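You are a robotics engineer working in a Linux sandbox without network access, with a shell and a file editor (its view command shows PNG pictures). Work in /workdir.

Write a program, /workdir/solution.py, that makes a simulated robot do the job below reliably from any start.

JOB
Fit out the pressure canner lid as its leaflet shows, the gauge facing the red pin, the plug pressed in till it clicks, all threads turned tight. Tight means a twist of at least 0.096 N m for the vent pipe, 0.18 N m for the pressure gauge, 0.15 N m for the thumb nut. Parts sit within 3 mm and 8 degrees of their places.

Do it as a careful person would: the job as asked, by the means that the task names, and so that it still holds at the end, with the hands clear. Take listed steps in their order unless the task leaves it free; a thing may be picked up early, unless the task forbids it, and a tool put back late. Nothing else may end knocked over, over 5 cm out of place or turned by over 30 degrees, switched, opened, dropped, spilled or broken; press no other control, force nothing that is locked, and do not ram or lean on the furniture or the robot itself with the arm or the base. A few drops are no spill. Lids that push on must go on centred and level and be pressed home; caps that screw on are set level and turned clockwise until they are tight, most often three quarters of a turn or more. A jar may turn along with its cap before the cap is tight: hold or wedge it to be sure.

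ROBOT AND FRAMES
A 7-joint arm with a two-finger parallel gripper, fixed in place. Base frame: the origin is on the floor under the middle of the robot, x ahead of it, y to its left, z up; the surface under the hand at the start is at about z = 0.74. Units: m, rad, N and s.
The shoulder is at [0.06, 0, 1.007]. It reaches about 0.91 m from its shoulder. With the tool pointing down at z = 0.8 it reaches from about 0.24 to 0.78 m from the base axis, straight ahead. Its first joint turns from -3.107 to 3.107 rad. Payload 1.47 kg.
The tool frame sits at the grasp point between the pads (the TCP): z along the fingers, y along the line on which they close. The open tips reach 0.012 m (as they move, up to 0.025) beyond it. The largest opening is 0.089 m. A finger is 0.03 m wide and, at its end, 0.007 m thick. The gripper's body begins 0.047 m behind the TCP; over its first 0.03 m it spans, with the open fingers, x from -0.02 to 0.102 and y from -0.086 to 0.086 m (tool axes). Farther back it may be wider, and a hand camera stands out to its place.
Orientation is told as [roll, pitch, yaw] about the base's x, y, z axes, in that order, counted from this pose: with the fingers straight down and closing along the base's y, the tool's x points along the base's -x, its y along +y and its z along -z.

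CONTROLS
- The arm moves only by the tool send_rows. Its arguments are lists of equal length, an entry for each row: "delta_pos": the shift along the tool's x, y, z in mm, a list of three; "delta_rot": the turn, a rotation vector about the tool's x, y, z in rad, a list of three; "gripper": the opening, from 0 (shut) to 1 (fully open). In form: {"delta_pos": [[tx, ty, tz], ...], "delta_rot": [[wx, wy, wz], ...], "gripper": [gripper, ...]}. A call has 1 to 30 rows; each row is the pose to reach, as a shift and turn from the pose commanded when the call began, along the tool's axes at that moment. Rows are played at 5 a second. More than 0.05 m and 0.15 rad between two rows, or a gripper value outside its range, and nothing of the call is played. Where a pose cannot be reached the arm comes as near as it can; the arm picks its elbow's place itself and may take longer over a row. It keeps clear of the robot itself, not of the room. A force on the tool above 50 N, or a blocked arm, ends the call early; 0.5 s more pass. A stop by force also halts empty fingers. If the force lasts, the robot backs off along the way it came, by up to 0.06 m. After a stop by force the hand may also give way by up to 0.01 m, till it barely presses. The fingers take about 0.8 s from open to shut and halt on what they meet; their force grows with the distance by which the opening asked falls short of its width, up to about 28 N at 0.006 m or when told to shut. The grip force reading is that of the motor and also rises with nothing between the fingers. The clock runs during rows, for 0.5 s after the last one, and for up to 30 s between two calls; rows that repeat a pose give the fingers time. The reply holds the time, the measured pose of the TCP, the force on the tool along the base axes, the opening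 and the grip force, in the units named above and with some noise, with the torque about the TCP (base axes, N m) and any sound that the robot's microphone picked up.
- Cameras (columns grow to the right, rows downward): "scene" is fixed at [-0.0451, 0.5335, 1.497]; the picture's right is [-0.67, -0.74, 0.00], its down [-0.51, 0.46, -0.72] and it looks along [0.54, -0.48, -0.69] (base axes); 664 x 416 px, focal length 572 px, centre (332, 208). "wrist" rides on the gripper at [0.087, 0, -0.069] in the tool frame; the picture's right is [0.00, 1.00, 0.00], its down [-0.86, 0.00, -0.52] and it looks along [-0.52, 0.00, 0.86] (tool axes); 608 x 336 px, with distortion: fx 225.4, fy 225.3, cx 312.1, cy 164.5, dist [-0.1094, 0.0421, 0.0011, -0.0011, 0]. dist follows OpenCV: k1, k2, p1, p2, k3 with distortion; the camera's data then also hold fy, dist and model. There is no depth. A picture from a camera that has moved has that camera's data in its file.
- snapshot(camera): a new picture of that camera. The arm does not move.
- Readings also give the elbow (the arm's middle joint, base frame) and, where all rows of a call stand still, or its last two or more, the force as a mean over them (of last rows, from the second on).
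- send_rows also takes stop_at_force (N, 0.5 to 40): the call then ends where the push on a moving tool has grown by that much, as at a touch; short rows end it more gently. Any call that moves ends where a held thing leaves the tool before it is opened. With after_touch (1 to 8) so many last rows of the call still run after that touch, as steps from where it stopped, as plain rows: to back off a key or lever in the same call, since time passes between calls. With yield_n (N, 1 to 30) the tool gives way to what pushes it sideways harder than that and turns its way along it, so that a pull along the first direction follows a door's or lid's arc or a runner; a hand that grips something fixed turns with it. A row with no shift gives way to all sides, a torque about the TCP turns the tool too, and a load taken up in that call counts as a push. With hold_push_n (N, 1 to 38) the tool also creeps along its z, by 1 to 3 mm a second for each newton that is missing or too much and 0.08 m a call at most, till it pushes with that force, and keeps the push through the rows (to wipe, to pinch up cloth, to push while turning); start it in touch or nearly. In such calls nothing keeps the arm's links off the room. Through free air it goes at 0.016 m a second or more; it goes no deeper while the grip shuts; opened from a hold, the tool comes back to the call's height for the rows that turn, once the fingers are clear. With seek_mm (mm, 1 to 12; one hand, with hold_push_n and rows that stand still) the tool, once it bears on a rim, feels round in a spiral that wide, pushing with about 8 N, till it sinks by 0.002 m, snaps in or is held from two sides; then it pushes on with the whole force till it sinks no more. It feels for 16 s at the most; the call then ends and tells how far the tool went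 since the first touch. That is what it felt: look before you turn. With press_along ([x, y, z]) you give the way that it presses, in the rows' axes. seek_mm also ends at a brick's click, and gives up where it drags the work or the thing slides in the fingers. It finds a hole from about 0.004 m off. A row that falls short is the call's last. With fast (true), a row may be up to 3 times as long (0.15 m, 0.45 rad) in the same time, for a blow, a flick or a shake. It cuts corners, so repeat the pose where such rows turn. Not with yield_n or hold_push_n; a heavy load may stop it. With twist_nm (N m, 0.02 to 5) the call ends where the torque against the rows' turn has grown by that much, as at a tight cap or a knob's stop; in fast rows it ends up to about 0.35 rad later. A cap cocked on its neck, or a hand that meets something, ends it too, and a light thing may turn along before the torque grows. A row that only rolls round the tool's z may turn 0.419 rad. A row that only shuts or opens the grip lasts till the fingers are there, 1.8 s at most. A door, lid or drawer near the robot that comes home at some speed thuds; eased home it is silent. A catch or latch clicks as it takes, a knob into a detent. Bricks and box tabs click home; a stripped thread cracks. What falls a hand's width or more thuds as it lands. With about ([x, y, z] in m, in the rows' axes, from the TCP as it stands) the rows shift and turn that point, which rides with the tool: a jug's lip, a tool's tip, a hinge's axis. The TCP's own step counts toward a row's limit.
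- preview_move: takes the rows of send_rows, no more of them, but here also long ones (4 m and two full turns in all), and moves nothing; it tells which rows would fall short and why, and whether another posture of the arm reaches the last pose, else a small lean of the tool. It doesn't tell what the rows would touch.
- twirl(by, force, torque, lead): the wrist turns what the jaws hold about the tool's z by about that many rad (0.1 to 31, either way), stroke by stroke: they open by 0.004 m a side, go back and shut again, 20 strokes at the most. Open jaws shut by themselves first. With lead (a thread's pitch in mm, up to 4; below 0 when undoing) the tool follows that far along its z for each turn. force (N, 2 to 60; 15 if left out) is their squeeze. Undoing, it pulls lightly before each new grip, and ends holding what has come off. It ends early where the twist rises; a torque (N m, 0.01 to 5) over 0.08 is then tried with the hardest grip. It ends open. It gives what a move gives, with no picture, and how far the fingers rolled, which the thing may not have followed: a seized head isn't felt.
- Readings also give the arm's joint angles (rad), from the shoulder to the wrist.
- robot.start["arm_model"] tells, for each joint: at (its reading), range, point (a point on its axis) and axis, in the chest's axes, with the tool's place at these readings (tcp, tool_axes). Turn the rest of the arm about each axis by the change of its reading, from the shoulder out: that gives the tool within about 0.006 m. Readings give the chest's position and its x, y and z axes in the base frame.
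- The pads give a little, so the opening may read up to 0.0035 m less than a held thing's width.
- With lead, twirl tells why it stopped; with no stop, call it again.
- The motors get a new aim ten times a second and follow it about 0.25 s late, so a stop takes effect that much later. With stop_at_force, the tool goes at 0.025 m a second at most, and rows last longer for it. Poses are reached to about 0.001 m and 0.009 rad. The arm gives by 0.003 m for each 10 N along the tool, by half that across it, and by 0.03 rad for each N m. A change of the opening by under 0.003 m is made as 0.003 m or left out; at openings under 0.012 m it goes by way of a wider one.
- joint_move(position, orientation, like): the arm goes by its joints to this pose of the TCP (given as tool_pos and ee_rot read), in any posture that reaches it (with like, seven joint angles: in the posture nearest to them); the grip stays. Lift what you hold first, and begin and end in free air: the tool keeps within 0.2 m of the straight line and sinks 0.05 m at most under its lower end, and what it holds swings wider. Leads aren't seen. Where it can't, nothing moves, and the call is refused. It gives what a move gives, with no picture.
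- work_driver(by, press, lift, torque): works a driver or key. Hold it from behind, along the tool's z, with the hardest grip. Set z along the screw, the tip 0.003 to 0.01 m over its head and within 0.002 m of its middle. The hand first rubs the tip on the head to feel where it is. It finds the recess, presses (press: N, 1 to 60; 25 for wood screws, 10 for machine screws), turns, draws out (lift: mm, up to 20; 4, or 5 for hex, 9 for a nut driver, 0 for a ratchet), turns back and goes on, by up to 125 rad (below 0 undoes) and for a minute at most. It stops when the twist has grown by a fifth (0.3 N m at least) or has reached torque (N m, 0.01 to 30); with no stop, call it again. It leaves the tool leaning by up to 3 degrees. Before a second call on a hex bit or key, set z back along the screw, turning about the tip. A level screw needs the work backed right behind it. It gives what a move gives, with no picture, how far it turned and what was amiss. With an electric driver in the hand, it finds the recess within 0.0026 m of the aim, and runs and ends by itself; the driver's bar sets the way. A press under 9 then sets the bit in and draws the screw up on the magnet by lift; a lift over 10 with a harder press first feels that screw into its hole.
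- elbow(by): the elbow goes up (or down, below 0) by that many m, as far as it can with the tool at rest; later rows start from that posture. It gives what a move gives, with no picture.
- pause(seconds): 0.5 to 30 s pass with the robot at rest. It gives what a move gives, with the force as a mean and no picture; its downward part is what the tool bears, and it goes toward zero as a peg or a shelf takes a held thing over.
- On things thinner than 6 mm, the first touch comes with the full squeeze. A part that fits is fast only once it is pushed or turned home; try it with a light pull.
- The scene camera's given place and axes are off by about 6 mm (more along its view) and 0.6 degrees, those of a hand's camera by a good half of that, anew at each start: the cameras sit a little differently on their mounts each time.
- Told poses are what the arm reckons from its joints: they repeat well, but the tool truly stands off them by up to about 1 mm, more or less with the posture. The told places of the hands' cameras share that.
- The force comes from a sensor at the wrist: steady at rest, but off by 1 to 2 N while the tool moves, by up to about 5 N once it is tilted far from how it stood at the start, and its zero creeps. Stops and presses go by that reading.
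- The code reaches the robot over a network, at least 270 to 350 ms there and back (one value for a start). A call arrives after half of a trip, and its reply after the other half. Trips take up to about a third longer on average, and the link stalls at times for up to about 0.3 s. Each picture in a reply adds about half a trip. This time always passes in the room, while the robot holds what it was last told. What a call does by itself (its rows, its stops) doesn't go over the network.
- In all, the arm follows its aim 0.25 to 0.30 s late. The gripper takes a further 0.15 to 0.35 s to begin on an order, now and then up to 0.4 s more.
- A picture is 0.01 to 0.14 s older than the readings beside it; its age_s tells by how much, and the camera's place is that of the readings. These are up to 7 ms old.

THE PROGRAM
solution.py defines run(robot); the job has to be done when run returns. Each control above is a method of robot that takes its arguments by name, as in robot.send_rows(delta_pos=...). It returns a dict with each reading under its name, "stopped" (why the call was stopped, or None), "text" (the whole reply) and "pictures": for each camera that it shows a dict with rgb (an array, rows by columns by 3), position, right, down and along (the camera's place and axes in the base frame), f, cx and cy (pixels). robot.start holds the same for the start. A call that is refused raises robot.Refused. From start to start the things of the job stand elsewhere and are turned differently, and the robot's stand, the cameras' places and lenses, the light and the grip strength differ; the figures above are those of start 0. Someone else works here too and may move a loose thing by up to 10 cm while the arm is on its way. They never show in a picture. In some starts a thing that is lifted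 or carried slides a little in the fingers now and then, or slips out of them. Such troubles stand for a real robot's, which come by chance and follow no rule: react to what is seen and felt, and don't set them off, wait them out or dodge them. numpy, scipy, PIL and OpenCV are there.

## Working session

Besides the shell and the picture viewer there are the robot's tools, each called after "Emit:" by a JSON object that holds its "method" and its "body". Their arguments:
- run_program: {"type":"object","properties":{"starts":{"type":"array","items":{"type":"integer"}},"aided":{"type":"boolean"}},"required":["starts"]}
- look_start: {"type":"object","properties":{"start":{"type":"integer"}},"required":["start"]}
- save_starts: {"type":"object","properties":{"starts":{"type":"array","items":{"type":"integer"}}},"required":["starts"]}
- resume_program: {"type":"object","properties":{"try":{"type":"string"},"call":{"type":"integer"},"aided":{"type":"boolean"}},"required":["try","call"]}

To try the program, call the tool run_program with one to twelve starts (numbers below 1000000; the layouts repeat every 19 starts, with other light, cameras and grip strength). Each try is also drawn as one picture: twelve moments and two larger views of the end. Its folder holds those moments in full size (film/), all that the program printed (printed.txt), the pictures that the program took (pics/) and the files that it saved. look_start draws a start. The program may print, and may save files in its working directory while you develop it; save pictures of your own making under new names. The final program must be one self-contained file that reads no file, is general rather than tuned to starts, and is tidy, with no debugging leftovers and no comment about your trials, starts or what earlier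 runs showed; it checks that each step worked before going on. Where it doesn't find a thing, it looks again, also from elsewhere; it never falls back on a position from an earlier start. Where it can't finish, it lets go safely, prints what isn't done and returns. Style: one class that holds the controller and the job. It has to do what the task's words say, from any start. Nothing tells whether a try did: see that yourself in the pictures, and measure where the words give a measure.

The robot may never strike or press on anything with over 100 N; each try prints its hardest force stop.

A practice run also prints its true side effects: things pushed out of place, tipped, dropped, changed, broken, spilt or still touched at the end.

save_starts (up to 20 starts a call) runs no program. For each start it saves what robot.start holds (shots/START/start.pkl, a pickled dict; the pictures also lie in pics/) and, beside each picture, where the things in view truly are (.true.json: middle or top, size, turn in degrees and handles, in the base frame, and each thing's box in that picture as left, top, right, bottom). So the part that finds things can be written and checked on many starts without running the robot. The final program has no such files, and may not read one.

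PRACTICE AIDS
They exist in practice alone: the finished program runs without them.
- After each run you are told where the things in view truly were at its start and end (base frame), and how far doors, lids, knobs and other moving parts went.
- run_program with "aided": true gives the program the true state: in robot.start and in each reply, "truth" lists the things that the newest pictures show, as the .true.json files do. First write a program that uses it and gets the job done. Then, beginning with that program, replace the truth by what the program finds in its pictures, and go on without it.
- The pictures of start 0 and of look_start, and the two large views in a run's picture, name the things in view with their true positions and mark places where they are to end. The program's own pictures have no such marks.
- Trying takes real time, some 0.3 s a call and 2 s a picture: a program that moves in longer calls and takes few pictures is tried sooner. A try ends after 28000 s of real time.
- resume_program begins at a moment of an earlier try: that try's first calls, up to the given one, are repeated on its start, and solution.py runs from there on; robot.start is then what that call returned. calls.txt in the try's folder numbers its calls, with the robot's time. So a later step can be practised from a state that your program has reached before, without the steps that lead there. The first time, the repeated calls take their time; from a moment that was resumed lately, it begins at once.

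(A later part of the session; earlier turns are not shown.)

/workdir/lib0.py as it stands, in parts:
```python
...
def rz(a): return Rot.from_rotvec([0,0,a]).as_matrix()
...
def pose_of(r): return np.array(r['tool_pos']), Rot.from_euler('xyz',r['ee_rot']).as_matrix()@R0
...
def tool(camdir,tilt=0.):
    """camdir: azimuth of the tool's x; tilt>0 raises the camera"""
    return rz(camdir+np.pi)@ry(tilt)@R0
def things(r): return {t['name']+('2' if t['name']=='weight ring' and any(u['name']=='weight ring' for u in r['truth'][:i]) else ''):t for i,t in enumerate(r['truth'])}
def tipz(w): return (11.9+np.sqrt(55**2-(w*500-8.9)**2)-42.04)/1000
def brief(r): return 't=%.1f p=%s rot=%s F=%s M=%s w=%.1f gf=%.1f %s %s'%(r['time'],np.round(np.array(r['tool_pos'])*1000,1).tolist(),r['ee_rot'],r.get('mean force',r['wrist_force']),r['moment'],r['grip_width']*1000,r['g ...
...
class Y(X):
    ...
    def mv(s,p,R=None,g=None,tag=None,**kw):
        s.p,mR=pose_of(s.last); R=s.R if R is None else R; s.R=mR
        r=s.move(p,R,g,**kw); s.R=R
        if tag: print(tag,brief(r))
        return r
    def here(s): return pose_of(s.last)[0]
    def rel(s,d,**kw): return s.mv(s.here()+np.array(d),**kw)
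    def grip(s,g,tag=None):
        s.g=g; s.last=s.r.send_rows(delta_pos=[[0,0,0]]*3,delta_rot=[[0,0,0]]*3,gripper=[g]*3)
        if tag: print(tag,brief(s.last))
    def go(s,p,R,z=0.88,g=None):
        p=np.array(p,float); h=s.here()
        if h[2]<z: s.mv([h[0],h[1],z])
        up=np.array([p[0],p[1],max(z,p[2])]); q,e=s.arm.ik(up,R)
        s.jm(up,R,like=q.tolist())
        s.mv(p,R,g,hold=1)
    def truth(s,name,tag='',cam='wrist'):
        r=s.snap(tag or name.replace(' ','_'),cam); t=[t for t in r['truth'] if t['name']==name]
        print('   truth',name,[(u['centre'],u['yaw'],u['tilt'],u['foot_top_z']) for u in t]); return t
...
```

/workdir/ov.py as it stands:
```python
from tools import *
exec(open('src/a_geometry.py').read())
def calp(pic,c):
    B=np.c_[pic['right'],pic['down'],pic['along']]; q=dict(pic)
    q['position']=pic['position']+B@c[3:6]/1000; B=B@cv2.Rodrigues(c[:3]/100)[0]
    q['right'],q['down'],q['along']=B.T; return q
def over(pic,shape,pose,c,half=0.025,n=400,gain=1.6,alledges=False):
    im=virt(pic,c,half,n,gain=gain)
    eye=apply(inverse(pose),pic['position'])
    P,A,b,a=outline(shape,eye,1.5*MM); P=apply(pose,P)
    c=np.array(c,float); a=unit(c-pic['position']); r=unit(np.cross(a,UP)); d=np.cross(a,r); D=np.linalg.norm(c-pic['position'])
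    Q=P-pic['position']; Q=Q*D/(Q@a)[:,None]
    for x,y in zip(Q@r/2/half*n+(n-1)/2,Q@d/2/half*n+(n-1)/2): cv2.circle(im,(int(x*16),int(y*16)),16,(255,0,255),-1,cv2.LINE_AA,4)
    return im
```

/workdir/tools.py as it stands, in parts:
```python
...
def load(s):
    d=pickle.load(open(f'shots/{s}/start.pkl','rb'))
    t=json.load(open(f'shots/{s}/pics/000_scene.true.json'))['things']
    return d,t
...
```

```bash
cd /workdir && cat lib0.py && cat body.py && cat t1.py && cat ba.py && ls runs && nproc && free -g
```

```text
import numpy as np, cv2, pickle, time
from scipy.spatial.transform import Rotation as Rot
R0=np.diag([-1.,1.,-1.])
def rz(a): return Rot.from_rotvec([0,0,a]).as_matrix()
def ry(a): return Rot.from_rotvec([0,a,0]).as_matrix()
def rx(a): return Rot.from_rotvec([a,0,0]).as_matrix()
def pose_of(r): return np.array(r['tool_pos']), Rot.from_euler('xyz',r['ee_rot']).as_matrix()@R0
def rpy(R): return Rot.from_matrix(R@R0.T).as_euler('xyz').tolist()
class X:
    def __init__(s,robot):
        s.r=robot; s.last=robot.start; s.p,s.R=pose_of(robot.start); s.g=1.0; s.n=0; s.log=[]
    def move(s,p,R=None,g=None,step=0.04,rstep=0.12,hold=0,**kw):
        p=np.array(p,float); R=s.R if R is None else R
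        if g is not None: s.g=g
        rv=Rot.from_matrix(s.R.T@R).as_rotvec()
        n=max(1,int(np.ceil(max(np.linalg.norm(p-s.p)/step,np.linalg.norm(rv)/rstep))))
        p0,Ra=s.p.copy(),s.R.copy()
        poses=[(p0+(p-p0)*k/n,Ra@Rot.from_rotvec(rv*k/n).as_matrix()) for k in range(1,n+1)]+[(p,R)]*hold
        while poses:
            ch,poses=poses[:30],poses[30:]
            t=time.time()
            s.last=s.r.send_rows(delta_pos=[(s.R.T@(a-s.p)*1000).tolist() for a,b in ch],delta_rot=[Rot.from_matrix(s.R.T@b).as_rotvec().tolist() for a,b in ch],gripper=[s.g]*len(ch),**kw)
            s.p,s.R=ch[-1]
            mp,mR=pose_of(s.last)
            if s.last['stopped']:
                s.p,s.R=mp,mR; break
        return s.last
    def jm(s,p,R,**kw):
        s.last=s.r.joint_move(position=list(map(float,p)),orientation=rpy(R),**kw); s.p,s.R=np.array(p,float),R
        return s.last
    def snap(s,tag='',cam='wrist'):
        r=s.r.snapshot(camera=cam)
        d=dict(r); d['pictures']={k:dict(v) for k,v in r['pictures'].items()}
        pickle.dump(d,open(f'snap_{s.n:03d}_{tag}.pkl','wb')); s.n+=1
        return r
class Arm:
    def __init__(s,start):
        m=start['arm_model']; s.at=np.array(m['at']); s.rng=np.array(m['range'])
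        c=np.array(start['chest position']); s.pt=np.array(m['point'])+c; s.ax=np.array(m['axis']); s.ax/=np.linalg.norm(s.ax,axis=1)[:,None]
        s.tcp=np.array(m['tcp'])+c; s.Rt=np.array(m['tool_axes']).T
    def fk(s,q):
        R=np.eye(3); t=np.zeros(3); P=[];A=[]
        for i in range(7):
            P.append(R@s.pt[i]+t); A.append(R@s.ax[i])
            Ri=cv2.Rodrigues(s.ax[i]*(q[i]-s.at[i]))[0]
            t=t+R@(s.pt[i]-Ri@s.pt[i]); R=R@Ri
        return R@s.tcp+t,R@s.Rt,np.array(P),np.array(A)
    def ik(s,p,R,q=None):
        az=np.arctan2(p[1],p[0]-0.06)
        if q is None:
            yaw=np.arctan2(R[1,0],R[0,0]); q=np.array([az,0,0,1.9,0,1.2,np.clip((az-yaw+np.pi)%(2*np.pi)-np.pi,-2.8,2.8)])
        q=np.array(q,float); q0=q.copy(); q0[2]=0
        for it in range(100):
            a,B,P,A=s.fk(q)
            e=np.r_[p-a,0.3*cv2.Rodrigues(R@B.T)[0].ravel()]
            J=np.vstack([np.cross(A,a-P).T,0.3*A.T])
            Ji=J.T@np.linalg.inv(J@J.T+1e-4*np.eye(6))
            n=np.zeros(7); n[2]=-0.3*q[2]; n+=-1.0*(np.maximum(q-(s.rng[:,1]-0.35),0)+np.minimum(q-(s.rng[:,0]+0.35),0))
            d=Ji@e+(np.eye(7)-Ji@J)@n*(it<80)
            d*=0.4/max(0.4,np.abs(d).max())
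            q=np.clip(q+d,s.rng[:,0]+0.03,s.rng[:,1]-0.03)
        return q,np.linalg.norm(e)
def tool(camdir,tilt=0.):
    """camdir: azimuth of the tool's x; tilt>0 raises the camera"""
    return rz(camdir+np.pi)@ry(tilt)@R0
def things(r): return {t['name']+('2' if t['name']=='weight ring' and any(u['name']=='weight ring' for u in r['truth'][:i]) else ''):t for i,t in enumerate(r['truth'])}
def tipz(w): return (11.9+np.sqrt(55**2-(w*500-8.9)**2)-42.04)/1000
def brief(r): return 't=%.1f p=%s rot=%s F=%s M=%s w=%.1f gf=%.1f %s %s'%(r['time'],np.round(np.array(r['tool_pos'])*1000,1).tolist(),r['ee_rot'],r.get('mean force',r['wrist_force']),r['moment'],r['grip_width']*1000,r['gripper_force'],(r['stopped'] or '')[:150],[(k,v) for k,v in r.items() if k not in KEYS and not k.startswith('stopped')] or '')
KEYS={'stopped','text','time','tool_pos','ee_rot','wrist_force','moment','grip_width','gripper_force','joint angles','elbow',"joints allow a turn about the tool's z of",'chest position','chest axes','truth','pictures','mean force','stopped in row'}
class Y(X):
    def __init__(s,robot):
        super().__init__(robot); s.arm=Arm(pickle.loads(ARM) if 'arm_model' not in robot.start else robot.start); s.g=min(1,robot.start['grip_width']/0.0888) if robot.start['gripper_force']<5 else 0
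    def mv(s,p,R=None,g=None,tag=None,**kw):
        s.p,mR=pose_of(s.last); R=s.R if R is None else R; s.R=mR
        r=s.move(p,R,g,**kw); s.R=R
        if tag: print(tag,brief(r))
        return r
    def here(s): return pose_of(s.last)[0]
    def rel(s,d,**kw): return s.mv(s.here()+np.array(d),**kw)
    def grip(s,g,tag=None):
        s.g=g; s.last=s.r.send_rows(delta_pos=[[0,0,0]]*3,delta_rot=[[0,0,0]]*3,gripper=[g]*3)
        if tag: print(tag,brief(s.last))
    def go(s,p,R,z=0.88,g=None):
        p=np.array(p,float); h=s.here()
        if h[2]<z: s.mv([h[0],h[1],z])
        up=np.array([p[0],p[1],max(z,p[2])]); q,e=s.arm.ik(up,R)
        s.jm(up,R,like=q.tolist())
        s.mv(p,R,g,hold=1)
    def truth(s,name,tag='',cam='wrist'):
        r=s.snap(tag or name.replace(' ','_'),cam); t=[t for t in r['truth'] if t['name']==name]
        print('   truth',name,[(u['centre'],u['yaw'],u['tilt'],u['foot_top_z']) for u in t]); return t
    def do(s,f,tag,**kw):
        s.last=getattr(s.r,f)(**kw); print(tag,brief(s.last)); s.R=pose_of(s.last)[1]; return s.last
LID=np.array([0.4854,0.01055,0.74])
def lid(u,v,z): return LID+np.array([u,v,z])/1000
ARM=b"\x80\x04\x95\xa2\x03\x00\x00\x00\x00\x00\x00}\x94(\x8c\tarm_model\x94}\x94(\x8c\x02at\x94]\x94(G\xbf\xd6C\x02\xb4\x0ff\xa5G?\x91\xdei\xadB\xc3\xcaG\xbf\xbfth\x87\xa8\xd6MG?\xff\x16\xdb\r\xd8/\xd7G?f\xdb\r\xd8/\xd7^G?\xf2\xe7\x0e,\x12\xad\x82G@\x05[\xcf\xd4\xbf\t\x96e\x8c\x05range\x94]\x94(]\x94(G\xc0\x08oD\x91)\x88\x90G@\x08oD\x91)\x88\x90e]\x94(G\xc0\x002V\xff\xc1\x15\xdfG@\x00y\xd5\xe4\xa3\x83'e]\x94(G\xc0\x08oD\x91)\x88\x90G@\x08oD\x91)\x88\x90e]\x94(G\xbf\xaa\xce\xee\x0f<\xb3\xe5G@\tE\xbc\x01\xa3n/e]\x94(G\xc0\x08oD\x91)\x88\x90G@\x08oD\x91)\x88\x90e]\x94(G\xbf\xfa\x87i\xec,\xe4eG@\x08\xda\x80If{_e]\x94(G\xc0\x08oD\x91)\x88\x90G@\x08oD\x91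)\x88\x90ee\x8c\x05point\x94]\x94(]\x94(G?\xae\xb8Q\xeb\x85\x1e\xb8G\x00\x00\x00\x00\x00\x00\x00\x00G\x00\x00\x00\x00\x00\x00\x00\x00e]\x94(G?\xae\xb8Q\xeb\x85\x1e\xb8G\x00\x00\x00\x00\x00\x00\x00\x00G\x00\x00\x00\x00\x00\x00\x00\x00e]\x94(G?\xb0\x96\xbb\x98\xc7\xe2\x82G\xbf[\xdaQ\x19\xce\x07_G?\xd2\xc0\x83\x12n\x97\x8de]\x94(G?\xbc\x91\xd1N;\xcd6G\xbf\x9a6\xe2\xeb\x1cC-G?\xd2\xb0 \xc4\x9b\xa5\xe3e]\x94(G?\xda\xe2\xeb\x1cC,\xa5G\xbf\xc7e\xfd\x8a\xda\xb9\xf5G?\xcd\xe6\x9a\xd4,<\x9fe]\x94(G?\xda\xe2\xeb\x1cC,\xa5G\xbf\xc7e\xfd\x8a\xda\xb9\xf5G?\xcd\xe6\x9a\xd4,<\x9fe]\x94(G?\xdf8\x1d}\xbfH\x80G\xbf\xcb\xcd5\xa8Xy>G?\xc1|\x1b\xdaQ\x19\xceee\x8c\x04axis\x94]\x94(]\x94(G\x00\x00\x00\x00\x00\x00\x00\x00G\x00\x00\x00\x00\x00\x00\x00\x00G?\xf0\x00\x00\x00\x00\x00\x00e]\x94(G?\xd5\xd1N;\xcd5\xa8G?\xee\x15L\x98_\x06\xf7G\x00\x00\x00\x00\x00\x00\x00\x00e]\x94(G?\x90\xe5`A\x897LG\xbfx\x93t\xbcj~\xfaG?\xef\xfe\\\x91\xd1N<e]\x94(G?\xdd\x07\xc8K]\xccdG?\xec\x84\xb5\xdc\xc6?\x14G\xbfa4\x04\xeaJ\x8c\x15e]\x94(G?\xea^5?|\xed\x91G\xbf\xda\xe7\xd5f\xcfA\xf2G\xbf\xd8PH\x16\xf0\x06\x8ee]\x94(G?\xdd\x18*\x990\xbe\x0eG?\xec\x80\x9dIQ\x82\xaaG?@bM\xd2\xf1\xa9\xfce]\x94(G\xbf*6\xe2\xeb\x1cC-G?C\xa9*0U2aG\xbf\xf0\x00\x00\x00\x00\x00\x00ee\x8c\x06slides\x94]\x94(\x89\x89\x89\x89\x89\x89\x89e\x8c\x03tcp\x94]\x94(G?\xdf8\x1d}\xbfH\x80G\xbf\xcb\xcd5\xa8Xy>G\xbf\x8b\x08\x9a\x02u%Fe\x8c\ttool_axes\x94]\x94(]\x94(G\xbf\xf0\x00\x00\x00\x00\x00\x00G?\x1a6\xe2\xeb\x1cC-G?*6\xe2\xeb\x1cC-e]\x94(G?\x1a6\xe2\xeb\x1cC-G?\xf0\x00\x00\x00\x00\x00\x00G?C\xa9*0U2ae]\x94(G\xbf*6\xe2\xeb\x1cC-G?C\xa9*0U2aG\xbf\xf0\x00\x00\x00\x00\x00\x00eeu\x8c\x0echest position\x94]\x94(G\xbf\x1a6\xe2\xeb\x1cC-G?\x1a6\xe2\xeb\x1cC-G?\xf0\x1d\x14\xe3\xbc\xd3[eu."
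def run(robot):
    x=Y(robot); T=things(robot.start)
    L=np.array(T['pressure canner lid']['centre']); L[2]=0.74; U=rz(np.pi/4)
    lid=lambda u,v,z: L+U@np.array([u,v,z])/1000
    def pick(name,c,R,zt,w,g):
        for k in range(3):
            z=0.74+zt+tipz(w)
            x.go([c[0],c[1],z+0.04],R,g=g,z=0.92); c=np.array(x.truth(name)[0]['centre'])
            x.mv([c[0],c[1],z],R,tag='down',step=0.01,hold=1); x.grip(0,'grip')
            r=x.rel([0,0,0.07],tag='lift',step=0.02)
            if r['grip_width']>0.005: return np.array([0,0,z-0.74])
    if T['pressure gauge']['tilt']:
        t=T['vent pipe']; az=np.radians(t['yaw']-90); a=np.array([np.cos(az),np.sin(az),0]); bottom=np.array(t['centre'])-0.021*a; bottom[2]=0.7495
        R=tool(az,np.radians(-20)); C=bottom+0.016*a+[0,0,-0.0034]; p=C-R[:,2]*tipz(0.022)
        x.go(p-R[:,2]*0.04,R,g=0.4); x.truth('vent pipe')
        x.mv(p,R,tag='down',step=0.01,hold=1,stop_at_force=5); x.grip(0,'grip')
        off=R.T@(bottom-x.here())
        x.rel([0,0,0.09],tag='lift',step=0.02); x.truth('vent pipe')
        R2=tool(np.radians(90),np.radians(70))
        x.mv(lid(-38,-65.8,120)-R2@off,R2,tag='turned'); print(x.last['joint angles'])
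        x.mv(lid(-38,-65.8,52)-R2@off,R2,tag='over',hold=2); x.truth('vent pipe'); x.snap('s','scene')
        x.mv(lid(-38,-65.8,36)-R2@off,R2,tag='set',step=0.001,stop_at_force=4); x.truth('vent pipe')
        x.grip(0.4,'open'); x.truth('vent pipe'); x.mv(x.here()-R2[:,2]*0.05,R2); x.truth('vent pipe')
        R=tool(np.radians(-45))
        x.go(lid(-38,-65.8,110),R,z=0.92); t=x.truth('vent pipe')[0]
        x.mv(lid(-38,-65.8,55)+[0,0,tipz(0.02)],R,tag='down',step=0.01,hold=1,stop_at_force=5)
        for k in range(7):
            r=x.do('twirl','twirl',by=6.0,force=20,torque=0.14,lead=1.25); x.truth('vent pipe')
            if r['stopped']: print(r['stopped']); break
        x.g=0.4; x.rel([0,0,0.06]); x.truth('vent pipe')
    else:
        t=T['gauge washer']; R=tool(np.radians(t['yaw']+90))
        dz=pick('gauge washer',t['centre'],R,0.0135,0.024,0.4)-[0,0,0.015]
        R=tool(np.radians(-45))
        x.mv(lid(66,0,100)+dz,R); x.mv(lid(66,0,60)+dz,R,tag='over',hold=2); x.truth('gauge washer')
        x.mv(lid(66,0,44)+dz,R,tag='set',step=0.001,stop_at_force=3); x.truth('gauge washer')
        x.grip(0.35,'open'); x.rel([0,0,0.04]); x.truth('gauge washer')
        t=T['pressure gauge']
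        dz=pick('pressure gauge',t['centre'],R,0.055,0.02,0.45)-[0,0,0.018]
        x.mv(lid(66,0,90)+dz,R); x.mv(lid(66,0,60)+dz,R,tag='over',hold=2); x.truth('pressure gauge')
        x.mv(lid(66,0,44)+dz,R,tag='set',step=0.001,stop_at_force=3); x.truth('pressure gauge')
        x.mv(x.here(),R,hold=2,tag='rest'); c=x.here()
        for k in range(8):
            for j in range(6):
                R=rz(-np.pi/6)@R; c=c-[0,0,0.00125/12]
                r=x.mv(c,R,tag='turn',rstep=0.06,twist_nm=0.12,hold=2)
                if r['stopped']: break
            x.truth('pressure gauge')
            if r['stopped']: break
            x.grip(0.8); R=rz(np.pi/2)@R; x.mv(c,R); R=rz(np.pi/2)@R; x.mv(c,R,hold=1); x.grip(0,'regrip')
        R=pose_of(x.last)[1]
        for j in range(30):
            R=rz(-0.06)@R
            r=x.mv(c,R,tag='tight',rstep=0.02,hold=2)
            if j%5==0: x.truth('pressure gauge')
            if abs(r['moment'][2])>0.6 or 'heard' in r: break
        x.grip(0.5,'open'); x.rel([0,0,0.06]); x.truth('pressure gauge')
from ov import *
cal=np.load('tmp/cal0.npy')
def P(x,y,z,yaw=0): return shift(x,y,z)@turn(z=np.radians(yaw))
az=np.radians(-124)
poses={'lid handle':('handle',P(.3292,.1973,.74,-12)),'lock pin':('pin',P(.2962,-.2295,.74)),'regulator weight':('regulator',P(.5762,.1973,.74)),'weight ring':('ring',P(.5022,.2163,.74)),'gauge washer':('washer',P(.3873,.1793,.755)),'thumb nut':('nut',P(.3612,.2753,.74)),'safety plug':('plug',P(.4262,-.1347,.759)@turn(x=np.pi)),
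'vent pipe':('vent pipe',P(.471,-.1607,.7565,-34)@turn(x=np.radians(56))@shift(z=-.021)),'pressure gauge':('gauge',P(.628,-.2457,.75,-104)@turn(y=np.pi/2)@shift(z=-.0345))}
C={t['name']:t['centre'] for t in load(0)[1][::-1]}
ims=[]
for f in sorted(glob.glob('runs/004_start0/snap*'))+sorted(glob.glob('runs/005_start0/snap*')):
    d=pk(f); n=f.split('/')[-1][9:-4].replace('_',' ')
    if n in poses: ims.append((n,over(calp(d['pictures']['wrist'],cal),SHAPES[poses[n][0]],poses[n][1],C[n],half=0.048 if n in('lid handle','pressure gauge') else 0.026,n=380)))
ims.sort(key=lambda a:a[0]); ims=[i for n,i in ims]
sheet([ims[i] for i in (0,3,4,5,6,8,9,10,11,13,15,16,18,19,20,21,22,23,24,25)],5)
from tools import *
from scipy.optimize import least_squares
from scipy.ndimage import map_coordinates
import sys
pics=[pk(f)['pictures']['wrist'] for f in sorted(glob.glob('runs/006_start0/snap*'))]
def calp(pic,c):
    B=np.c_[pic['right'],pic['down'],pic['along']]; q=dict(pic)
    q['position']=pic['position']+B@c[3:6]/1000; B=B@cv2.Rodrigues(c[:3]/100)[0]
    q['right'],q['down'],q['along']=B.T; return q
def circ(c,r,a): return np.c_[c[0]+r*np.cos(a),c[1]+r*np.sin(a),c[2]+0*a]/1000
def measure(pic,c,r,sign,rng=3.0,chan=(1/3,1/3,1/3),half=None):
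    a=np.linspace(0,2*np.pi,24,endpoint=False)
    if half is not None:
        e=pic['position']*1000-c; a=np.arctan2(e[1],e[0])+half+np.linspace(-1.3,1.3,16)
    uv=proj(pic,circ(c,r,a)); t=proj(pic,circ(c,r,a+0.01))-uv; n=np.c_[t[:,1],-t[:,0]]; n/=np.linalg.norm(n,axis=1)[:,None]
    n*=np.sign(((proj(pic,circ(c,r*1.05,a))-uv)*n).sum(1))[:,None]
    g=cv2.GaussianBlur(pic['rgb'].astype(np.float32)@np.float32(chan),(0,0),0.6)
    s=np.arange(-rng,rng+.01,0.25); S=uv[:,None]+s[None,:,None]*n[:,None]
    pr=map_coordinates(g,[S[...,1],S[...,0]],order=3,mode='nearest'); d=np.gradient(pr,axis=1)*sign
    w=np.maximum(d-0.5*d.max(1,keepdims=True),0); o=(w*s).sum(1)/(w.sum(1)+1e-9)
    ok=(d.max(1)>0.5)&(uv[:,0]>3)&(uv[:,0]<604)&(uv[:,1]>3)&(uv[:,1]<332)&(pr.max(1)>60)
    return a[ok],(uv+o[:,None]*n)[ok],n[ok]
x=np.r_[np.zeros(6),449,76,786,5, 449,-56,786,5.5, 416,10,786,4, 553,10,795,4.5,0,0]
for it in range(6):
    M=[]
    for i,p in enumerate(pics):
        q=calp(p,x)
        for k in range(4):
            f=x[6+4*k:10+4*k]
            M.append((i,k)+(measure(q,f[:3],f[3],1,4 if it<2 else 2) if k<3 else measure(q,f[:3],f[3],-1,5 if it<2 else 2,chan=(1,0,-1),half=np.pi)))
    def res(x,det=False):
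        Q=[calp(p,x) for p in pics]
        o=[((proj(Q[i],circ(x[6+4*k:9+4*k],x[9+4*k],a))+x[-2:]*0-uv)*n).sum(1) for i,k,a,uv,n in M]
        return o if det else np.concatenate(o+[x[-2:],100*(x[[8,12,16]]-786)])
    r=least_squares(res,x,loss='soft_l1',f_scale=0.3); x=r.x
    print(np.round(x[:6],2),np.round(x[6:-2].reshape(4,4),2).tolist(),np.median(np.abs(r.fun)))
o=res(x,True)
for i in range(len(pics)):
    print(i,[np.round(np.linalg.lstsq(M[4*i+k][4],o[4*i+k],rcond=None)[0],2).tolist() if len(o[4*i+k])>5 else None for k in range(3)])
np.save('tmp/cal0.npy',x)
002_start5
003_start0
004_start0
005_start0
006_start0
007_start0
008_start0
009_start0
010_start11
011_start11
011_start7
2
               total        used        free      shared  buff/cache   available
Mem:               3           0           3           0           0           3
Swap:              0           0           0
```

View /workdir/start0/pics/000_scene.png

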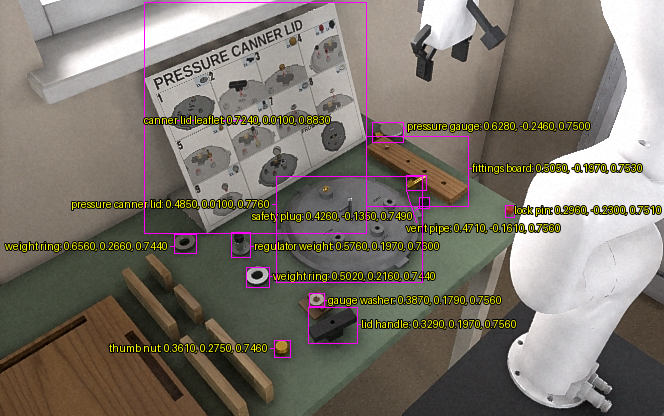

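View /workdir/start0/pics/000_wrist.png

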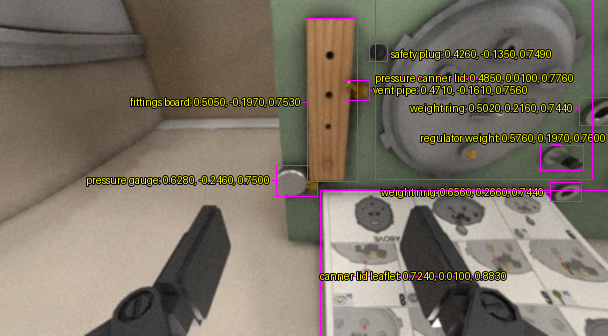

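```bash
cd /workdir && python3 -c "
from tools import *
d,t=load(0)
for x in t: print(x)
print(d.keys())
print(d['text'])
"; ls runs/011_start11 runs/011_start7; cat runs/011_start11/printed.txt | cut -c1-260 | tail -60
```

```text
{'name': 'lid handle', 'centre': [0.329, 0.197, 0.756], 'size': [0.076, 0.022, 0.032], 'yaw': -102.0, 'tilt': 0, 'foot_top_z': [0.74, 0.772], 'box': [308, 307, 357, 343]}
{'name': 'lock pin', 'centre': [0.296, -0.23, 0.751], 'size': [0.015, 0.015, 0.022], 'yaw': -100.0, 'tilt': 0, 'foot_top_z': [0.74, 0.762], 'box': [505, 205, 514, 217]}
{'name': 'regulator weight', 'centre': [0.576, 0.197, 0.76], 'size': [0.034, 0.032, 0.04], 'yaw': -35.0, 'tilt': 0, 'foot_top_z': [0.74, 0.78], 'box': [231, 232, 250, 257]}
{'name': 'weight ring', 'centre': [0.502, 0.216, 0.744], 'size': [0.038, 0.038, 0.009], 'yaw': 10.0, 'tilt': 0, 'foot_top_z': [0.74, 0.749], 'box': [246, 267, 269, 287]}
{'name': 'weight ring', 'centre': [0.656, 0.266, 0.744], 'size': [0.038, 0.038, 0.009], 'yaw': 141.0, 'tilt': 0, 'foot_top_z': [0.74, 0.749], 'box': [174, 234, 196, 253]}
{'name': 'gauge washer', 'centre': [0.387, 0.179, 0.756], 'size': [0.024, 0.023, 0.003], 'yaw': -93.0, 'tilt': 0, 'foot_top_z': [0.755, 0.758], 'box': [309, 293, 324, 306]}
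{'name': 'thumb nut', 'centre': [0.361, 0.275, 0.746], 'size': [0.024, 0.024, 0.013], 'yaw': -141.0, 'tilt': 0, 'foot_top_z': [0.74, 0.753], 'box': [274, 340, 290, 357]}
{'name': 'safety plug', 'centre': [0.426, -0.135, 0.749], 'size': [0.02, 0.02, 0.019], 'yaw': -38.0, 'tilt': 180, 'foot_top_z': [0.74, 0.759], 'box': [419, 197, 429, 208]}
{'name': 'vent pipe', 'centre': [0.471, -0.161, 0.756], 'size': [0.022, 0.019, 0.042], 'yaw': -34.0, 'tilt': 56, 'foot_top_z': [0.737, 0.776], 'box': [406, 175, 426, 190]}
{'name': 'pressure gauge', 'centre': [0.628, -0.246, 0.75], 'size': [0.052, 0.02, 0.069], 'yaw': -14.0, 'tilt': 90, 'foot_top_z': [0.74, 0.76], 'box': [372, 122, 403, 142]}
{'name': 'fittings board', 'centre': [0.505, -0.197, 0.753], 'size': [0.056, 0.23, 0.027], 'yaw': -89.0, 'tilt': 0, 'foot_top_z': [0.74, 0.767], 'box': [366, 136, 468, 206]}
{'name': 'pressure canner lid', 'centre': [0.485, 0.01, 0.776], 'size': [0.26, 0.278, 0.072], 'yaw': -90.0, 'tilt': 0, 'foot_top_z': [0.74, 0.812], 'box': [276, 176, 422, 282]}
{'name': 'canner lid leaflet', 'centre': [0.724, 0.01, 0.883], 'size': [0.42, 0.145, 0.287], 'yaw': -90.0, 'tilt': 0, 'foot_top_z': [0.74, 1.027], 'box': [144, 2, 366, 233]}
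dict_keys(['stopped', 'text', 'time', 'tool_pos', 'ee_rot', 'wrist_force', 'moment', 'grip_width', 'gripper_force', 'joint angles', 'elbow', 'chest position', 'chest axes', 'pictures', 'arm_model'])
time: 0.0
tool_pos: [0.4877, -0.2172, 0.9937]
ee_rot: [0.0, 0.0, 0.0]
wrist_force: [0.0, 0.0, 0.0]
moment: [0.0, 0.0, 0.0]
grip_width: 0.0888
gripper_force: 0.1
joint angles: [-0.347, 0.017, -0.122, 1.943, 0.003, 1.182, 2.67]
elbow: [0.1119, -0.0261, 1.299]
chest position: [-0.0001, 0.0001, 1.0071]
chest axes: [[1.0, 0.0, 0.0], [0.0, 1.0, 0.0], [0.0, 0.0, 1.0]]
runs/011_start11:
calls.txt
film
film.png
pics
printed.txt
snap_000_gauge_washer.pkl
snap_001_gauge_washer.pkl
snap_002_gauge_washer.pkl
snap_003_gauge_washer.pkl
snap_004_pressure_gauge.pkl
snap_005_pressure_gauge.pkl
snap_006_pressure_gauge.pkl
snap_007_pressure_gauge.pkl
snap_008_pressure_gauge.pkl
snap_009_pressure_gauge.pkl
snap_010_pressure_gauge.pkl
snap_011_pressure_gauge.pkl
snap_012_pressure_gauge.pkl
snap_013_pressure_gauge.pkl
snap_014_pressure_gauge.pkl
snap_015_pressure_gauge.pkl
snap_016_pressure_gauge.pkl
snap_017_pressure_gauge.pkl
snap_018_pressure_gauge.pkl
snap_019_pressure_gauge.pkl
snap_020_pressure_gauge.pkl
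snap_021_pressure_gauge.pkl
solution.py

runs/011_start7:
calls.txt
film
film.png
pics
printed.txt
snap_000_vent_pipe.pkl
snap_001_vent_pipe.pkl
snap_002_vent_pipe.pkl
snap_003_s.pkl
snap_004_vent_pipe.pkl
snap_005_vent_pipe.pkl
snap_006_vent_pipe.pkl
snap_007_vent_pipe.pkl
snap_008_vent_pipe.pkl
snap_009_vent_pipe.pkl
solution.py
turn t=184.3 p=[489.6, 431.6, 856.8] rot=[0.0, 0.0, 0.786] F=[-0.51, -3.89, 1.47] M=[-0.03, 0.02, 0.0] w=53.0 gf=26.6  
turn t=187.4 p=[489.5, 431.5, 856.7] rot=[0.0, -0.004, 0.262] F=[-0.81, -3.52, 1.5] M=[-0.26, -0.08, 0.04] w=53.0 gf=26.8  
turn t=188.7 p=[489.5, 431.5, 856.7] rot=[0.0, -0.005, 0.234] F=[-1.1, -3.5, 3.1] M=[-0.31, -0.05, 0.02] w=53.0 gf=27.1  [('out of reach, approached as far as the arm can', 'row 2 (row 2: joint 7 at its end (1 is at the shoulder); short by 0.0 m and 0.087 rad)
turn t=189.7 p=[489.5, 431.5, 856.7] rot=[0.0, -0.005, 0.234] F=[-1.1, -3.6, 2.9] M=[-0.29, -0.06, 0.02] w=53.0 gf=27.5  [('out of reach, approached as far as the arm can', 'row 1 (row 1: joint 7 at its end (1 is at the shoulder); short by 0.0 m and 0.052 rad)
   truth pressure gauge [([0.49, 0.431, 0.825], -51.0, 0, [0.79, 0.859])]
regrip t=201.0 p=[489.9, 431.4, 856.5] rot=[0.003, 0.002, 2.353] F=[-0.13, -0.33, -0.11] M=[-0.05, 0.05, 0.03] w=19.9 gf=27.7  
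turn t=204.1 p=[489.7, 431.3, 856.4] rot=[0.0, 0.002, 1.829] F=[-0.25, -2.53, 2.02] M=[-0.33, -0.1, 0.02] w=19.9 gf=28.0  
turn t=208.0 p=[489.4, 431.3, 856.3] rot=[0.0, 0.0, 1.314] F=[-1.69, -3.8, 3.56] M=[-0.04, 0.02, -0.02] w=19.9 gf=28.0  
turn t=211.1 p=[489.5, 431.9, 856.1] rot=[-0.002, 0.0, 0.787] F=[-0.63, -3.05, 3.19] M=[-0.25, -0.01, -0.02] w=19.9 gf=27.8  
turn t=214.2 p=[489.2, 432.2, 856.1] rot=[0.002, -0.003, 0.257] F=[-1.93, -4.06, 5.04] M=[-0.05, 0.09, 0.02] w=19.9 gf=27.9  
turn t=215.4 p=[489.2, 432.2, 856.0] rot=[0.003, -0.003, 0.225] F=[-0.5, -1.1, 4.7] M=[-0.39, 0.09, 0.03] w=19.9 gf=27.3  [('out of reach, approached as far as the arm can', 'row 2 (row 2: joint 7 at its end (1 is at the shoulder); short by 0.0 m and 0.087 rad
turn t=216.6 p=[489.2, 432.2, 856.0] rot=[0.003, -0.003, 0.225] F=[-0.9, -1.3, 4.8] M=[-0.33, 0.0, 0.01] w=19.9 gf=27.1  [('out of reach, approached as far as the arm can', 'row 1 (row 1: joint 7 at its end (1 is at the shoulder); short by 0.0 m and 0.052 rad)
   truth pressure gauge [([0.49, 0.431, 0.824], -167.0, 0, [0.79, 0.859])]
regrip t=227.4 p=[490.1, 431.9, 855.7] rot=[0.002, 0.0, 2.358] F=[0.38, 0.58, -0.2] M=[0.09, -0.18, 0.0] w=52.3 gf=27.1  
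turn t=230.5 p=[489.7, 431.6, 855.7] rot=[0.0, 0.0, 1.829] F=[-0.51, 0.03, 1.76] M=[-0.17, -0.16, 0.02] w=51.9 gf=27.2  
turn t=234.8 p=[489.4, 431.4, 855.9] rot=[-0.002, -0.005, 1.309] F=[0.05, 0.62, 3.0] M=[0.08, 0.08, -0.04] w=51.9 gf=26.6  
turn t=237.9 p=[489.1, 431.4, 855.9] rot=[0.0, 0.0, 0.787] F=[-0.31, 0.09, 4.2] M=[-0.02, 0.02, 0.01] w=51.9 gf=26.7  
turn t=240.9 p=[488.9, 431.5, 855.8] rot=[0.0, 0.002, 0.262] F=[-4.14, -1.71, 6.18] M=[-0.04, 0.03, -0.01] w=51.9 gf=26.9  
turn t=242.3 p=[489.0, 431.5, 855.8] rot=[0.0, 0.004, 0.234] F=[-4.4, -1.7, 6.2] M=[-0.13, 0.06, 0.0] w=51.9 gf=26.6  [('out of reach, approached as far as the arm can', 'row 2 (row 2: joint 7 at its end (1 is at the shoulder); short by 0.0 m and 0.087 rad)')]
turn t=243.3 p=[489.0, 431.5, 855.8] rot=[0.002, 0.004, 0.234] F=[-4.2, -1.5, 6.0] M=[-0.11, 0.09, 0.02] w=51.9 gf=26.7  [('out of reach, approached as far as the arm can', 'row 1 (row 1: joint 7 at its end (1 is at the shoulder); short by 0.0 m and 0.052 rad)
   truth pressure gauge [([0.49, 0.431, 0.824], 70.0, 0, [0.789, 0.858])]
regrip t=254.1 p=[489.6, 432.1, 854.8] rot=[0.002, 0.002, 2.355] F=[0.11, 0.37, -0.06] M=[0.36, -0.28, -0.02] w=53.4 gf=27.9  
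tight t=256.0 p=[489.6, 432.1, 854.9] rot=[0.001, 0.002, 2.294] F=[0.12, 0.56, -0.04] M=[-0.45, 0.2, 0.02] w=53.4 gf=27.8  
   truth pressure gauge [([0.49, 0.431, 0.824], 67.0, 0, [0.789, 0.858])]
tight t=258.4 p=[489.6, 431.9, 855.1] rot=[0.0, 0.0, 2.236] F=[0.26, 2.7, 0.02] M=[-0.02, 0.01, 0.0] w=53.4 gf=27.1  
tight t=260.4 p=[489.5, 431.8, 855.1] rot=[-0.002, 0.0, 2.173] F=[-0.4, 3.43, 1.73] M=[0.24, -0.15, -0.03] w=53.4 gf=27.5  
tight t=262.3 p=[489.5, 431.8, 855.1] rot=[-0.002, 0.005, 2.114] F=[-0.86, 2.98, 1.91] M=[0.15, -0.13, -0.02] w=53.0 gf=27.4  
tight t=264.2 p=[489.6, 431.8, 855.2] rot=[0.0, 0.001, 2.054] F=[-2.43, 2.21, 3.73] M=[0.41, -0.43, -0.03] w=53.0 gf=26.8  
tight t=266.1 p=[489.6, 431.7, 855.2] rot=[0.002, 0.002, 1.999] F=[-2.09, 2.7, 2.76] M=[0.36, -0.38, -0.04] w=53.0 gf=27.3  
   truth pressure gauge [([0.49, 0.431, 0.824], 50.0, 0, [0.789, 0.858])]
tight t=268.8 p=[489.6, 431.8, 855.2] rot=[0.004, 0.004, 1.937] F=[-2.68, 2.41, 4.55] M=[0.26, -0.41, -0.01] w=53.0 gf=27.5  
tight t=270.9 p=[489.7, 431.6, 855.2] rot=[0.005, -0.003, 1.875] F=[-2.24, 2.9, 4.94] M=[-0.07, 0.2, 0.04] w=53.0 gf=27.4  
tight t=272.9 p=[489.6, 431.7, 855.2] rot=[0.003, 0.005, 1.81] F=[-1.88, 3.14, 6.48] M=[-0.05, 0.31, 0.01] w=53.0 gf=26.9  
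tight t=274.8 p=[489.5, 431.4, 854.9] rot=[0.003, -0.001, 1.761] F=[-1.76, 3.04, 6.43] M=[0.08, 0.11, -0.01] w=53.0 gf=26.8  
tight t=277.0 p=[489.5, 431.5, 854.9] rot=[0.002, 0.003, 1.691] F=[-2.29, 2.99, 5.93] M=[0.03, -0.04, -0.02] w=53.0 gf=26.9  
   truth pressure gauge [([0.49, 0.431, 0.824], 33.0, 0, [0.789, 0.858])]
tight t=279.5 p=[489.4, 431.4, 854.9] rot=[0.002, 0.0, 1.637] F=[-3.17, 0.99, 7.76] M=[-0.06, -0.02, 0.0] w=53.0 gf=27.3  
tight t=281.6 p=[489.4, 431.5, 854.9] rot=[0.002, 0.005, 1.569] F=[-5.56, -0.16, 8.33] M=[-0.09, 0.33, 0.02] w=53.0 gf=26.6  
tight t=283.5 p=[489.4, 431.4, 854.9] rot=[0.002, 0.002, 1.522] F=[-5.19, 0.04, 8.13] M=[-0.04, 0.0, -0.02] w=53.0 gf=26.7  
tight t=285.6 p=[489.4, 431.4, 854.8] rot=[0.002, 0.0, 1.454] F=[-5.12, -0.33, 8.25] M=[0.02, 0.19, -0.03] w=53.0 gf=26.9  
tight t=287.4 p=[489.5, 431.4, 854.8] rot=[0.002, 0.004, 1.393] F=[-5.91, -1.71, 8.57] M=[-0.15, 0.15, 0.04] w=53.0 gf=27.4  
   truth pressure gauge [([0.49, 0.431, 0.824], 16.0, 0, [0.789, 0.858])]
tight t=289.8 p=[490.3, 431.8, 855.0] rot=[0.001, 0.005, 1.332] F=[-7.26, -2.43, 8.47] M=[-0.12, 0.14, 0.01] w=53.0 gf=27.2  
tight t=291.7 p=[490.3, 431.8, 855.0] rot=[0.002, 0.002, 1.272] F=[-3.7, -1.38, 9.41] M=[-0.02, 0.11, 0.0] w=53.0 gf=27.2  
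tight t=293.6 p=[490.2, 431.7, 855.0] rot=[0.002, -0.004, 1.223] F=[-3.62, -1.04, 9.32] M=[-0.05, 0.49, 0.01] w=53.0 gf=26.4  
tight t=295.7 p=[490.2, 431.9, 854.9] rot=[0.0, 0.007, 1.15] F=[-0.98, 0.59, 8.81] M=[-0.11, -0.29, 0.02] w=53.0 gf=27.5  
tight t=297.5 p=[490.2, 431.7, 854.9] rot=[0.002, -0.001, 1.092] F=[1.76, 1.53, 8.1] M=[-0.19, -0.62, 0.02] w=53.0 gf=26.7  
   truth pressure gauge [([0.491, 0.431, 0.824], -1.0, 0, [0.789, 0.858])]
tight t=299.9 p=[490.1, 431.7, 854.9] rot=[0.002, -0.002, 1.037] F=[1.54, 1.66, 8.13] M=[0.26, 0.58, -0.05] w=53.0 gf=27.2  
tight t=302.0 p=[490.0, 431.8, 854.8] rot=[-0.003, 0.002, 0.974] F=[3.96, 2.56, 8.97] M=[0.33, 0.47, -0.04] w=53.0 gf=26.1  
tight t=303.8 p=[489.9, 431.7, 854.7] rot=[-0.002, 0.0, 0.916] F=[3.4, 2.55, 9.1] M=[-0.13, -0.42, -0.04] w=53.0 gf=26.8  
tight t=305.9 p=[490.0, 431.7, 854.6] rot=[0.0, 0.005, 0.857] F=[3.85, 3.06, 7.49] M=[-0.23, -0.34, 0.03] w=53.0 gf=26.3  
tight t=308.0 p=[489.5, 431.3, 854.7] rot=[0.002, 0.001, 0.792] F=[5.93, 3.79, 7.2] M=[-0.03, -0.24, 0.02] w=53.0 gf=26.9  
   truth pressure gauge [([0.49, 0.431, 0.824], -18.0, 0, [0.789, 0.858])]
tight t=310.4 p=[489.5, 431.3, 854.7] rot=[0.002, 0.005, 0.737] F=[3.54, 1.41, 7.66] M=[-0.09, -0.21, 0.02] w=53.0 gf=27.3  
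tight t=312.5 p=[489.4, 431.3, 854.7] rot=[0.003, -0.002, 0.674] F=[3.35, 0.56, 7.74] M=[-0.08, -0.04, 0.02] w=53.0 gf=27.0  
tight t=314.4 p=[489.4, 431.3, 854.7] rot=[0.002, 0.004, 0.618] F=[3.25, 0.86, 7.89] M=[-0.09, -0.17, 0.02] w=53.0 gf=26.8  
tight t=316.4 p=[489.4, 431.3, 854.7] rot=[0.002, 0.003, 0.55] F=[0.99, -1.88, 8.68] M=[-0.11, 0.06, 0.04] w=53.0 gf=27.1  
open t=318.4 p=[489.4, 431.3, 854.7] rot=[0.002, 0.003, 0.55] F=[0.19, 1.09, 0.17] M=[-0.02, 0.05, 0.02] w=53.0 gf=26.8  
   truth pressure gauge [([0.49, 0.435, 0.876], -31.0, 16, [0.838, 0.914])]
```

```bash
cd /workdir && python3 - <<'E'
from tools import *
for s in range(19):
    d,t=load(s)
    T={}
    for x in t: T.setdefault(x['name'],x)
    L=T['pressure canner lid']; a=np.radians(L['yaw']+90); c=np.array(L['centre'][:2])
    def uv(x): 
        p=np.array(x['centre'][:2])-c; return '(%4d,%4d,%3d y%4d t%3d)'%(1000*(p@[np.cos(a),np.sin(a)]),1000*(p@[-np.sin(a),np.cos(a)]),1000*(x['centre'][2]-.74),(x['yaw']-90-np.degrees(a)+180)%360-180,x['tilt'])
    print(s,np.round(c*1000),round(np.degrees(a)),' '.join(n[:4]+uv(T[n]) if n in T else n+'?' for n in ['fittings board','vent pipe','pressure gauge','safety plug','lock pin']))
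E
cat > body.py <<'E'
def run(robot):
    x=Y(robot); T=things(robot.start)
    L=np.array(T['pressure canner lid']['centre']); L[2]=0.74; U=rz(np.radians(T['pressure canner lid']['yaw']+90))
    lid=lambda u,v,z: L+U@np.array([u,v,z])/1000
    def pick(name,c,R,zt,w,g):
        for k in range(3):
            z=0.74+zt+tipz(w)
            x.go([c[0],c[1],z+0.04],R,g=g,z=0.92); c=np.array(x.truth(name)[0]['centre'])
            x.mv([c[0],c[1],z],R,step=0.01,hold=1); x.grip(0,'grip')
            r=x.rel([0,0,0.07],step=0.02)
            if r['grip_width']>0.005: return np.array([0,0,z-0.74])
    t=T['gauge washer']; R=tool(np.radians(t['yaw']+90))
    dz=pick('gauge washer',t['centre'],R,0.0135,0.024,0.4)-[0,0,0.015]
    az=np.arctan2(L[1],L[0])
    R=tool(az+np.pi/2)
    x.go(lid(66,0,60)+dz,R,z=0.9)
    x.mv(lid(66,0,44)+dz,R,tag='set',step=0.001,stop_at_force=3); x.truth('gauge washer')
    x.grip(0.35,'open'); x.rel([0,0,0.04]); x.truth('gauge washer')
    t=T['pressure gauge']; Rg=tool(np.radians(t['yaw']))
    dz=pick('pressure gauge',t['centre'],Rg,0.055,0.02,0.45)-[0,0,0.018]
    x.go(lid(66,0,60)+dz,R,z=0.92)
    x.mv(lid(66,0,44)+dz,R,tag='set',step=0.001,stop_at_force=3); x.truth('pressure gauge')
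    c=x.here()
    for k in range(12):
        c=c-[0,0,0.00125/2]
        x.mv(c+[0,0,0.0003],rz(-np.pi/2)@R,rstep=0.12,twist_nm=0.12) 
        r=x.last if x.last['stopped'] else x.mv(c,rz(-np.pi)@R,tag='turn',rstep=0.12,twist_nm=0.12,hold=2)
        x.truth('pressure gauge')
        if r['stopped']: print(r['stopped'],brief(r)); break
        x.grip(0.8); x.mv(c,rz(-np.pi/2)@R); x.mv(c,R,hold=1); x.grip(0)
    R=pose_of(x.last)[1]; c=x.here()
    for j in range(40):
        R=rz(-0.1)@R
        r=x.mv(c,R,tag='tight',rstep=0.05,hold=2)
        if j%5==0: x.truth('pressure gauge')
        if abs(r['moment'][2])>1.0 or 'heard' in r or r['joint angles'][6]>2.9: break
    x.truth('pressure gauge'); x.grip(0.9,'open'); x.rel([0,0,0.06]); x.truth('pressure gauge')
E
cat lib0.py body.py > solution.py
```

```text
0 [485.  10.] 0 fitt(  20,-207, 13 y-179 t  0) vent( -14,-171, 16 y-124 t 56) pres( 143,-256, 10 y-104 t 90) safe( -59,-145,  9 y-128 t180) lock(-189,-240, 11 y 170 t  0)
1 [477. 421.] 45 fitt(  13,-200, 13 y 178 t  0) vent(  37,-164, 15 y-154 t 66) pres(-103,-258, 17 y 110 t 77) safe(-136,-194,  9 y 127 t  0) lock( 109,-259, 11 y-114 t  0)
2 [513. 385.] 45 fitt(  22,-207, 13 y 179 t  0) vent(-176,  36, 10 y-101 t 90) pres( -84,-178, 28 y -32 t 90) safe(  14,-156,  9 y -29 t  0) lock(-175,-231, 11 y -12 t  0)
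3 [407. 421.] 45 fittings board? vent( -71,-265, 10 y  -7 t 90) pres( -51,-197, 28 y-109 t 90) safe(-185,   1,  9 y -45 t  0) lock(-194,  45, 11 y -30 t  0)
4 [485.  10.] 0 fitt(  20,-200, 13 y-180 t  0) vent(  57,-251, 10 y -24 t 90) pres(  29,-195, 28 y 105 t 90) safe(   2,-260,  9 y  68 t  0) lock( 183,-242, 11 y -64 t  0)
5 [371. 385.] 45 fittings board? vent( 100,-264, 10 y -61 t 90) pres( 100,-199, 52 y-180 t  0) safe(  14,-137,  9 y -10 t180) lock( 185,-241, 11 y-117 t  0)Traceback (most recent call last):
  File "<stdin>", line 6, in <module>
KeyError: 'pressure canner lid'
```

Emit:
{"method": "run_program", "body": {"starts": [5], "aided": true}}

```text
start 5: the program ran to its end; ended at 210 s after 88 calls; force stops 0; side effects: none; picture: runs/012_start5/film.png
truly, at the start (base frame, m): lid handle middle [0.323, 0.565, 0.756], turned 43.0 degrees; lock pin middle [0.673, 0.345, 0.751], turned 18.0 degrees; regulator weight middle [0.191, 0.52, 0.76], turned 152.0 degrees; weight ring middle [0.102, 0.485, 0.744], turned -26.0 degrees; weight ring middle [0.285, 0.632, 0.744], turned 34.0 degrees; gauge washer middle [0.154, 0.425, 0.756], turned -65.0 degrees; thumb nut middle [0.149, 0.559, 0.746], turned 75.0 degrees; safety plug middle [0.478, 0.298, 0.749], turned 125.0 degrees; vent pipe middle [0.629, 0.269, 0.75], turned 74.0 degrees; pressure gauge middle [0.583, 0.315, 0.792], turned -45.0 degrees; washer rest middle [0.154, 0.425, 0.747], turned -65.0 degrees; pressure canner lid middle [0.371, 0.385, 0.776], turned -45.0 degrees; long rail middle [0.064, 0.544, 0.762], turned -45.0 degrees; long rail middle [0.032, 0.576, 0.762], turned -45.0 degrees; short rail middle [0.16, 0.641, 0.762], turned -45.0 degrees
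truly, at the end (base frame, m): lid handle middle [0.342, 0.592, 0.756], turned 26.0 degrees; lock pin middle [0.673, 0.345, 0.751], turned 18.0 degrees; regulator weight middle [0.191, 0.52, 0.76], turned 152.0 degrees; weight ring middle [0.102, 0.485, 0.744], turned -26.0 degrees; weight ring middle [0.285, 0.632, 0.744], turned 34.0 degrees; gauge washer middle [0.415, 0.429, 0.787], turned -15.0 degrees; thumb nut middle [0.149, 0.559, 0.746], turned 75.0 degrees; safety plug middle [0.479, 0.298, 0.749], turned 125.0 degrees; vent pipe middle [0.629, 0.269, 0.75], turned 74.0 degrees; pressure gauge middle [0.416, 0.43, 0.823], turned 55.0 degrees; pressure canner lid middle [0.352, 0.448, 0.776], turned -105.0 degrees; canner lid leaflet middle [0.543, 0.556, 0.883], turned -45.0 degrees; fittings board middle [0.526, 0.258, 0.753], turned -45.0 degrees; washer rest middle [0.154, 0.425, 0.747], turned -65.0 degrees; short rail middle [0.16, 0.641, 0.762], turned -45.0 degrees; short rail middle [0.225, 0.706, 0.762], turned -45.0 degrees
-0.34, 0.27] M=[0.16, -0.06, 0.36] w=19.9 gf=28.0  
   truth pressure gauge [([0.418, 0.431, 0.823], 132.0, 0, [0.789, 0.858])]
tight t=174.7 p=[417.4, 431.4, 850.9] rot=[0.002, -0.002, 2.191] F=[0.68, -0.78, 0.25] M=[-0.1, -0.09, 0.65] w=20.4 gf=28.0  
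tight t=176.6 p=[417.3, 431.0, 851.1] rot=[0.004, 0.0, 2.084] F=[0.49, -0.75, 0.24] M=[-0.25, -0.17, 0.35] w=20.4 gf=28.1  
tight t=178.4 p=[417.0, 431.8, 850.9] rot=[-0.001, -0.001, 1.984] F=[-0.12, -1.74, 0.28] M=[-0.2, -0.25, 0.21] w=20.4 gf=28.2  
tight t=180.2 p=[417.5, 432.0, 850.9] rot=[-0.004, -0.003, 1.889] F=[0.63, 0.4, 0.14] M=[0.3, 0.13, 0.53] w=19.9 gf=28.3  
tight t=182.2 p=[417.7, 431.2, 851.0] rot=[-0.004, -0.003, 1.787] F=[0.01, -0.7, 0.4] M=[0.15, 0.07, 0.67] w=20.4 gf=28.4  
   truth pressure gauge [([0.418, 0.431, 0.823], 103.0, 0, [0.789, 0.858])]
tight t=184.8 p=[417.3, 431.4, 851.0] rot=[0.001, -0.002, 1.682] F=[-0.14, -0.85, 0.35] M=[0.04, 0.06, 0.52] w=19.9 gf=28.4  
tight t=186.6 p=[417.4, 431.2, 851.0] rot=[0.004, 0.0, 1.588] F=[-1.7, -1.5, 0.69] M=[-0.21, 0.02, 0.51] w=19.9 gf=27.1  
tight t=188.5 p=[417.2, 431.9, 850.9] rot=[0.003, 0.0, 1.485] F=[0.0, -0.95, 0.51] M=[0.03, -0.01, 0.64] w=20.4 gf=27.9  
tight t=190.2 p=[417.7, 430.9, 850.8] rot=[0.0, -0.004, 1.384] F=[-0.33, -1.19, 0.55] M=[-0.37, 0.02, 0.53] w=20.4 gf=27.6  
tight t=192.9 p=[417.1, 431.8, 850.9] rot=[-0.004, -0.002, 1.286] F=[-2.0, -2.22, -0.1] M=[-0.4, 0.18, 0.22] w=19.9 gf=27.4  
   truth pressure gauge [([0.418, 0.432, 0.823], 74.0, 0, [0.789, 0.858])]
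tight t=195.4 p=[417.9, 431.5, 851.0] rot=[-0.001, -0.005, 1.189] F=[-1.07, -0.94, -0.14] M=[-0.34, -0.04, 0.33] w=20.4 gf=28.3  
tight t=197.4 p=[416.2, 431.7, 851.1] rot=[0.009, 0.002, 1.094] F=[-4.52, -3.57, 0.03] M=[-0.28, 0.04, 0.78] w=20.4 gf=28.5  
tight t=199.3 p=[415.1, 431.8, 851.1] rot=[0.0, 0.0, 0.998] F=[-7.73, -4.11, -0.14] M=[0.01, 0.13, 0.86] w=21.6 gf=28.0  
tight t=201.3 p=[415.6, 432.3, 851.1] rot=[-0.002, 0.0, 0.892] F=[-9.94, -4.51, 0.47] M=[-0.4, 0.29, 0.98] w=24.1 gf=28.2  
tight t=203.2 p=[416.5, 432.8, 851.1] rot=[0.004, 0.002, 0.791] F=[-11.91, -2.79, 0.2] M=[0.46, 0.07, 1.2] w=26.0 gf=27.9  
   truth pressure gauge [([0.415, 0.431, 0.823], 56.0, 0, [0.789, 0.858])]
   truth pressure gauge [([0.416, 0.43, 0.823], 56.0, 0, [0.789, 0.858])]
open t=207.9 p=[416.2, 432.3, 849.8] rot=[-0.002, -0.007, 0.749] F=[-0.22, -0.33, -0.24] M=[0.03, -0.01, 0.0] w=80.1 gf=0.1  
   truth pressure gauge [([0.416, 0.43, 0.823], 55.0, 0, [0.789, 0.858])]
```

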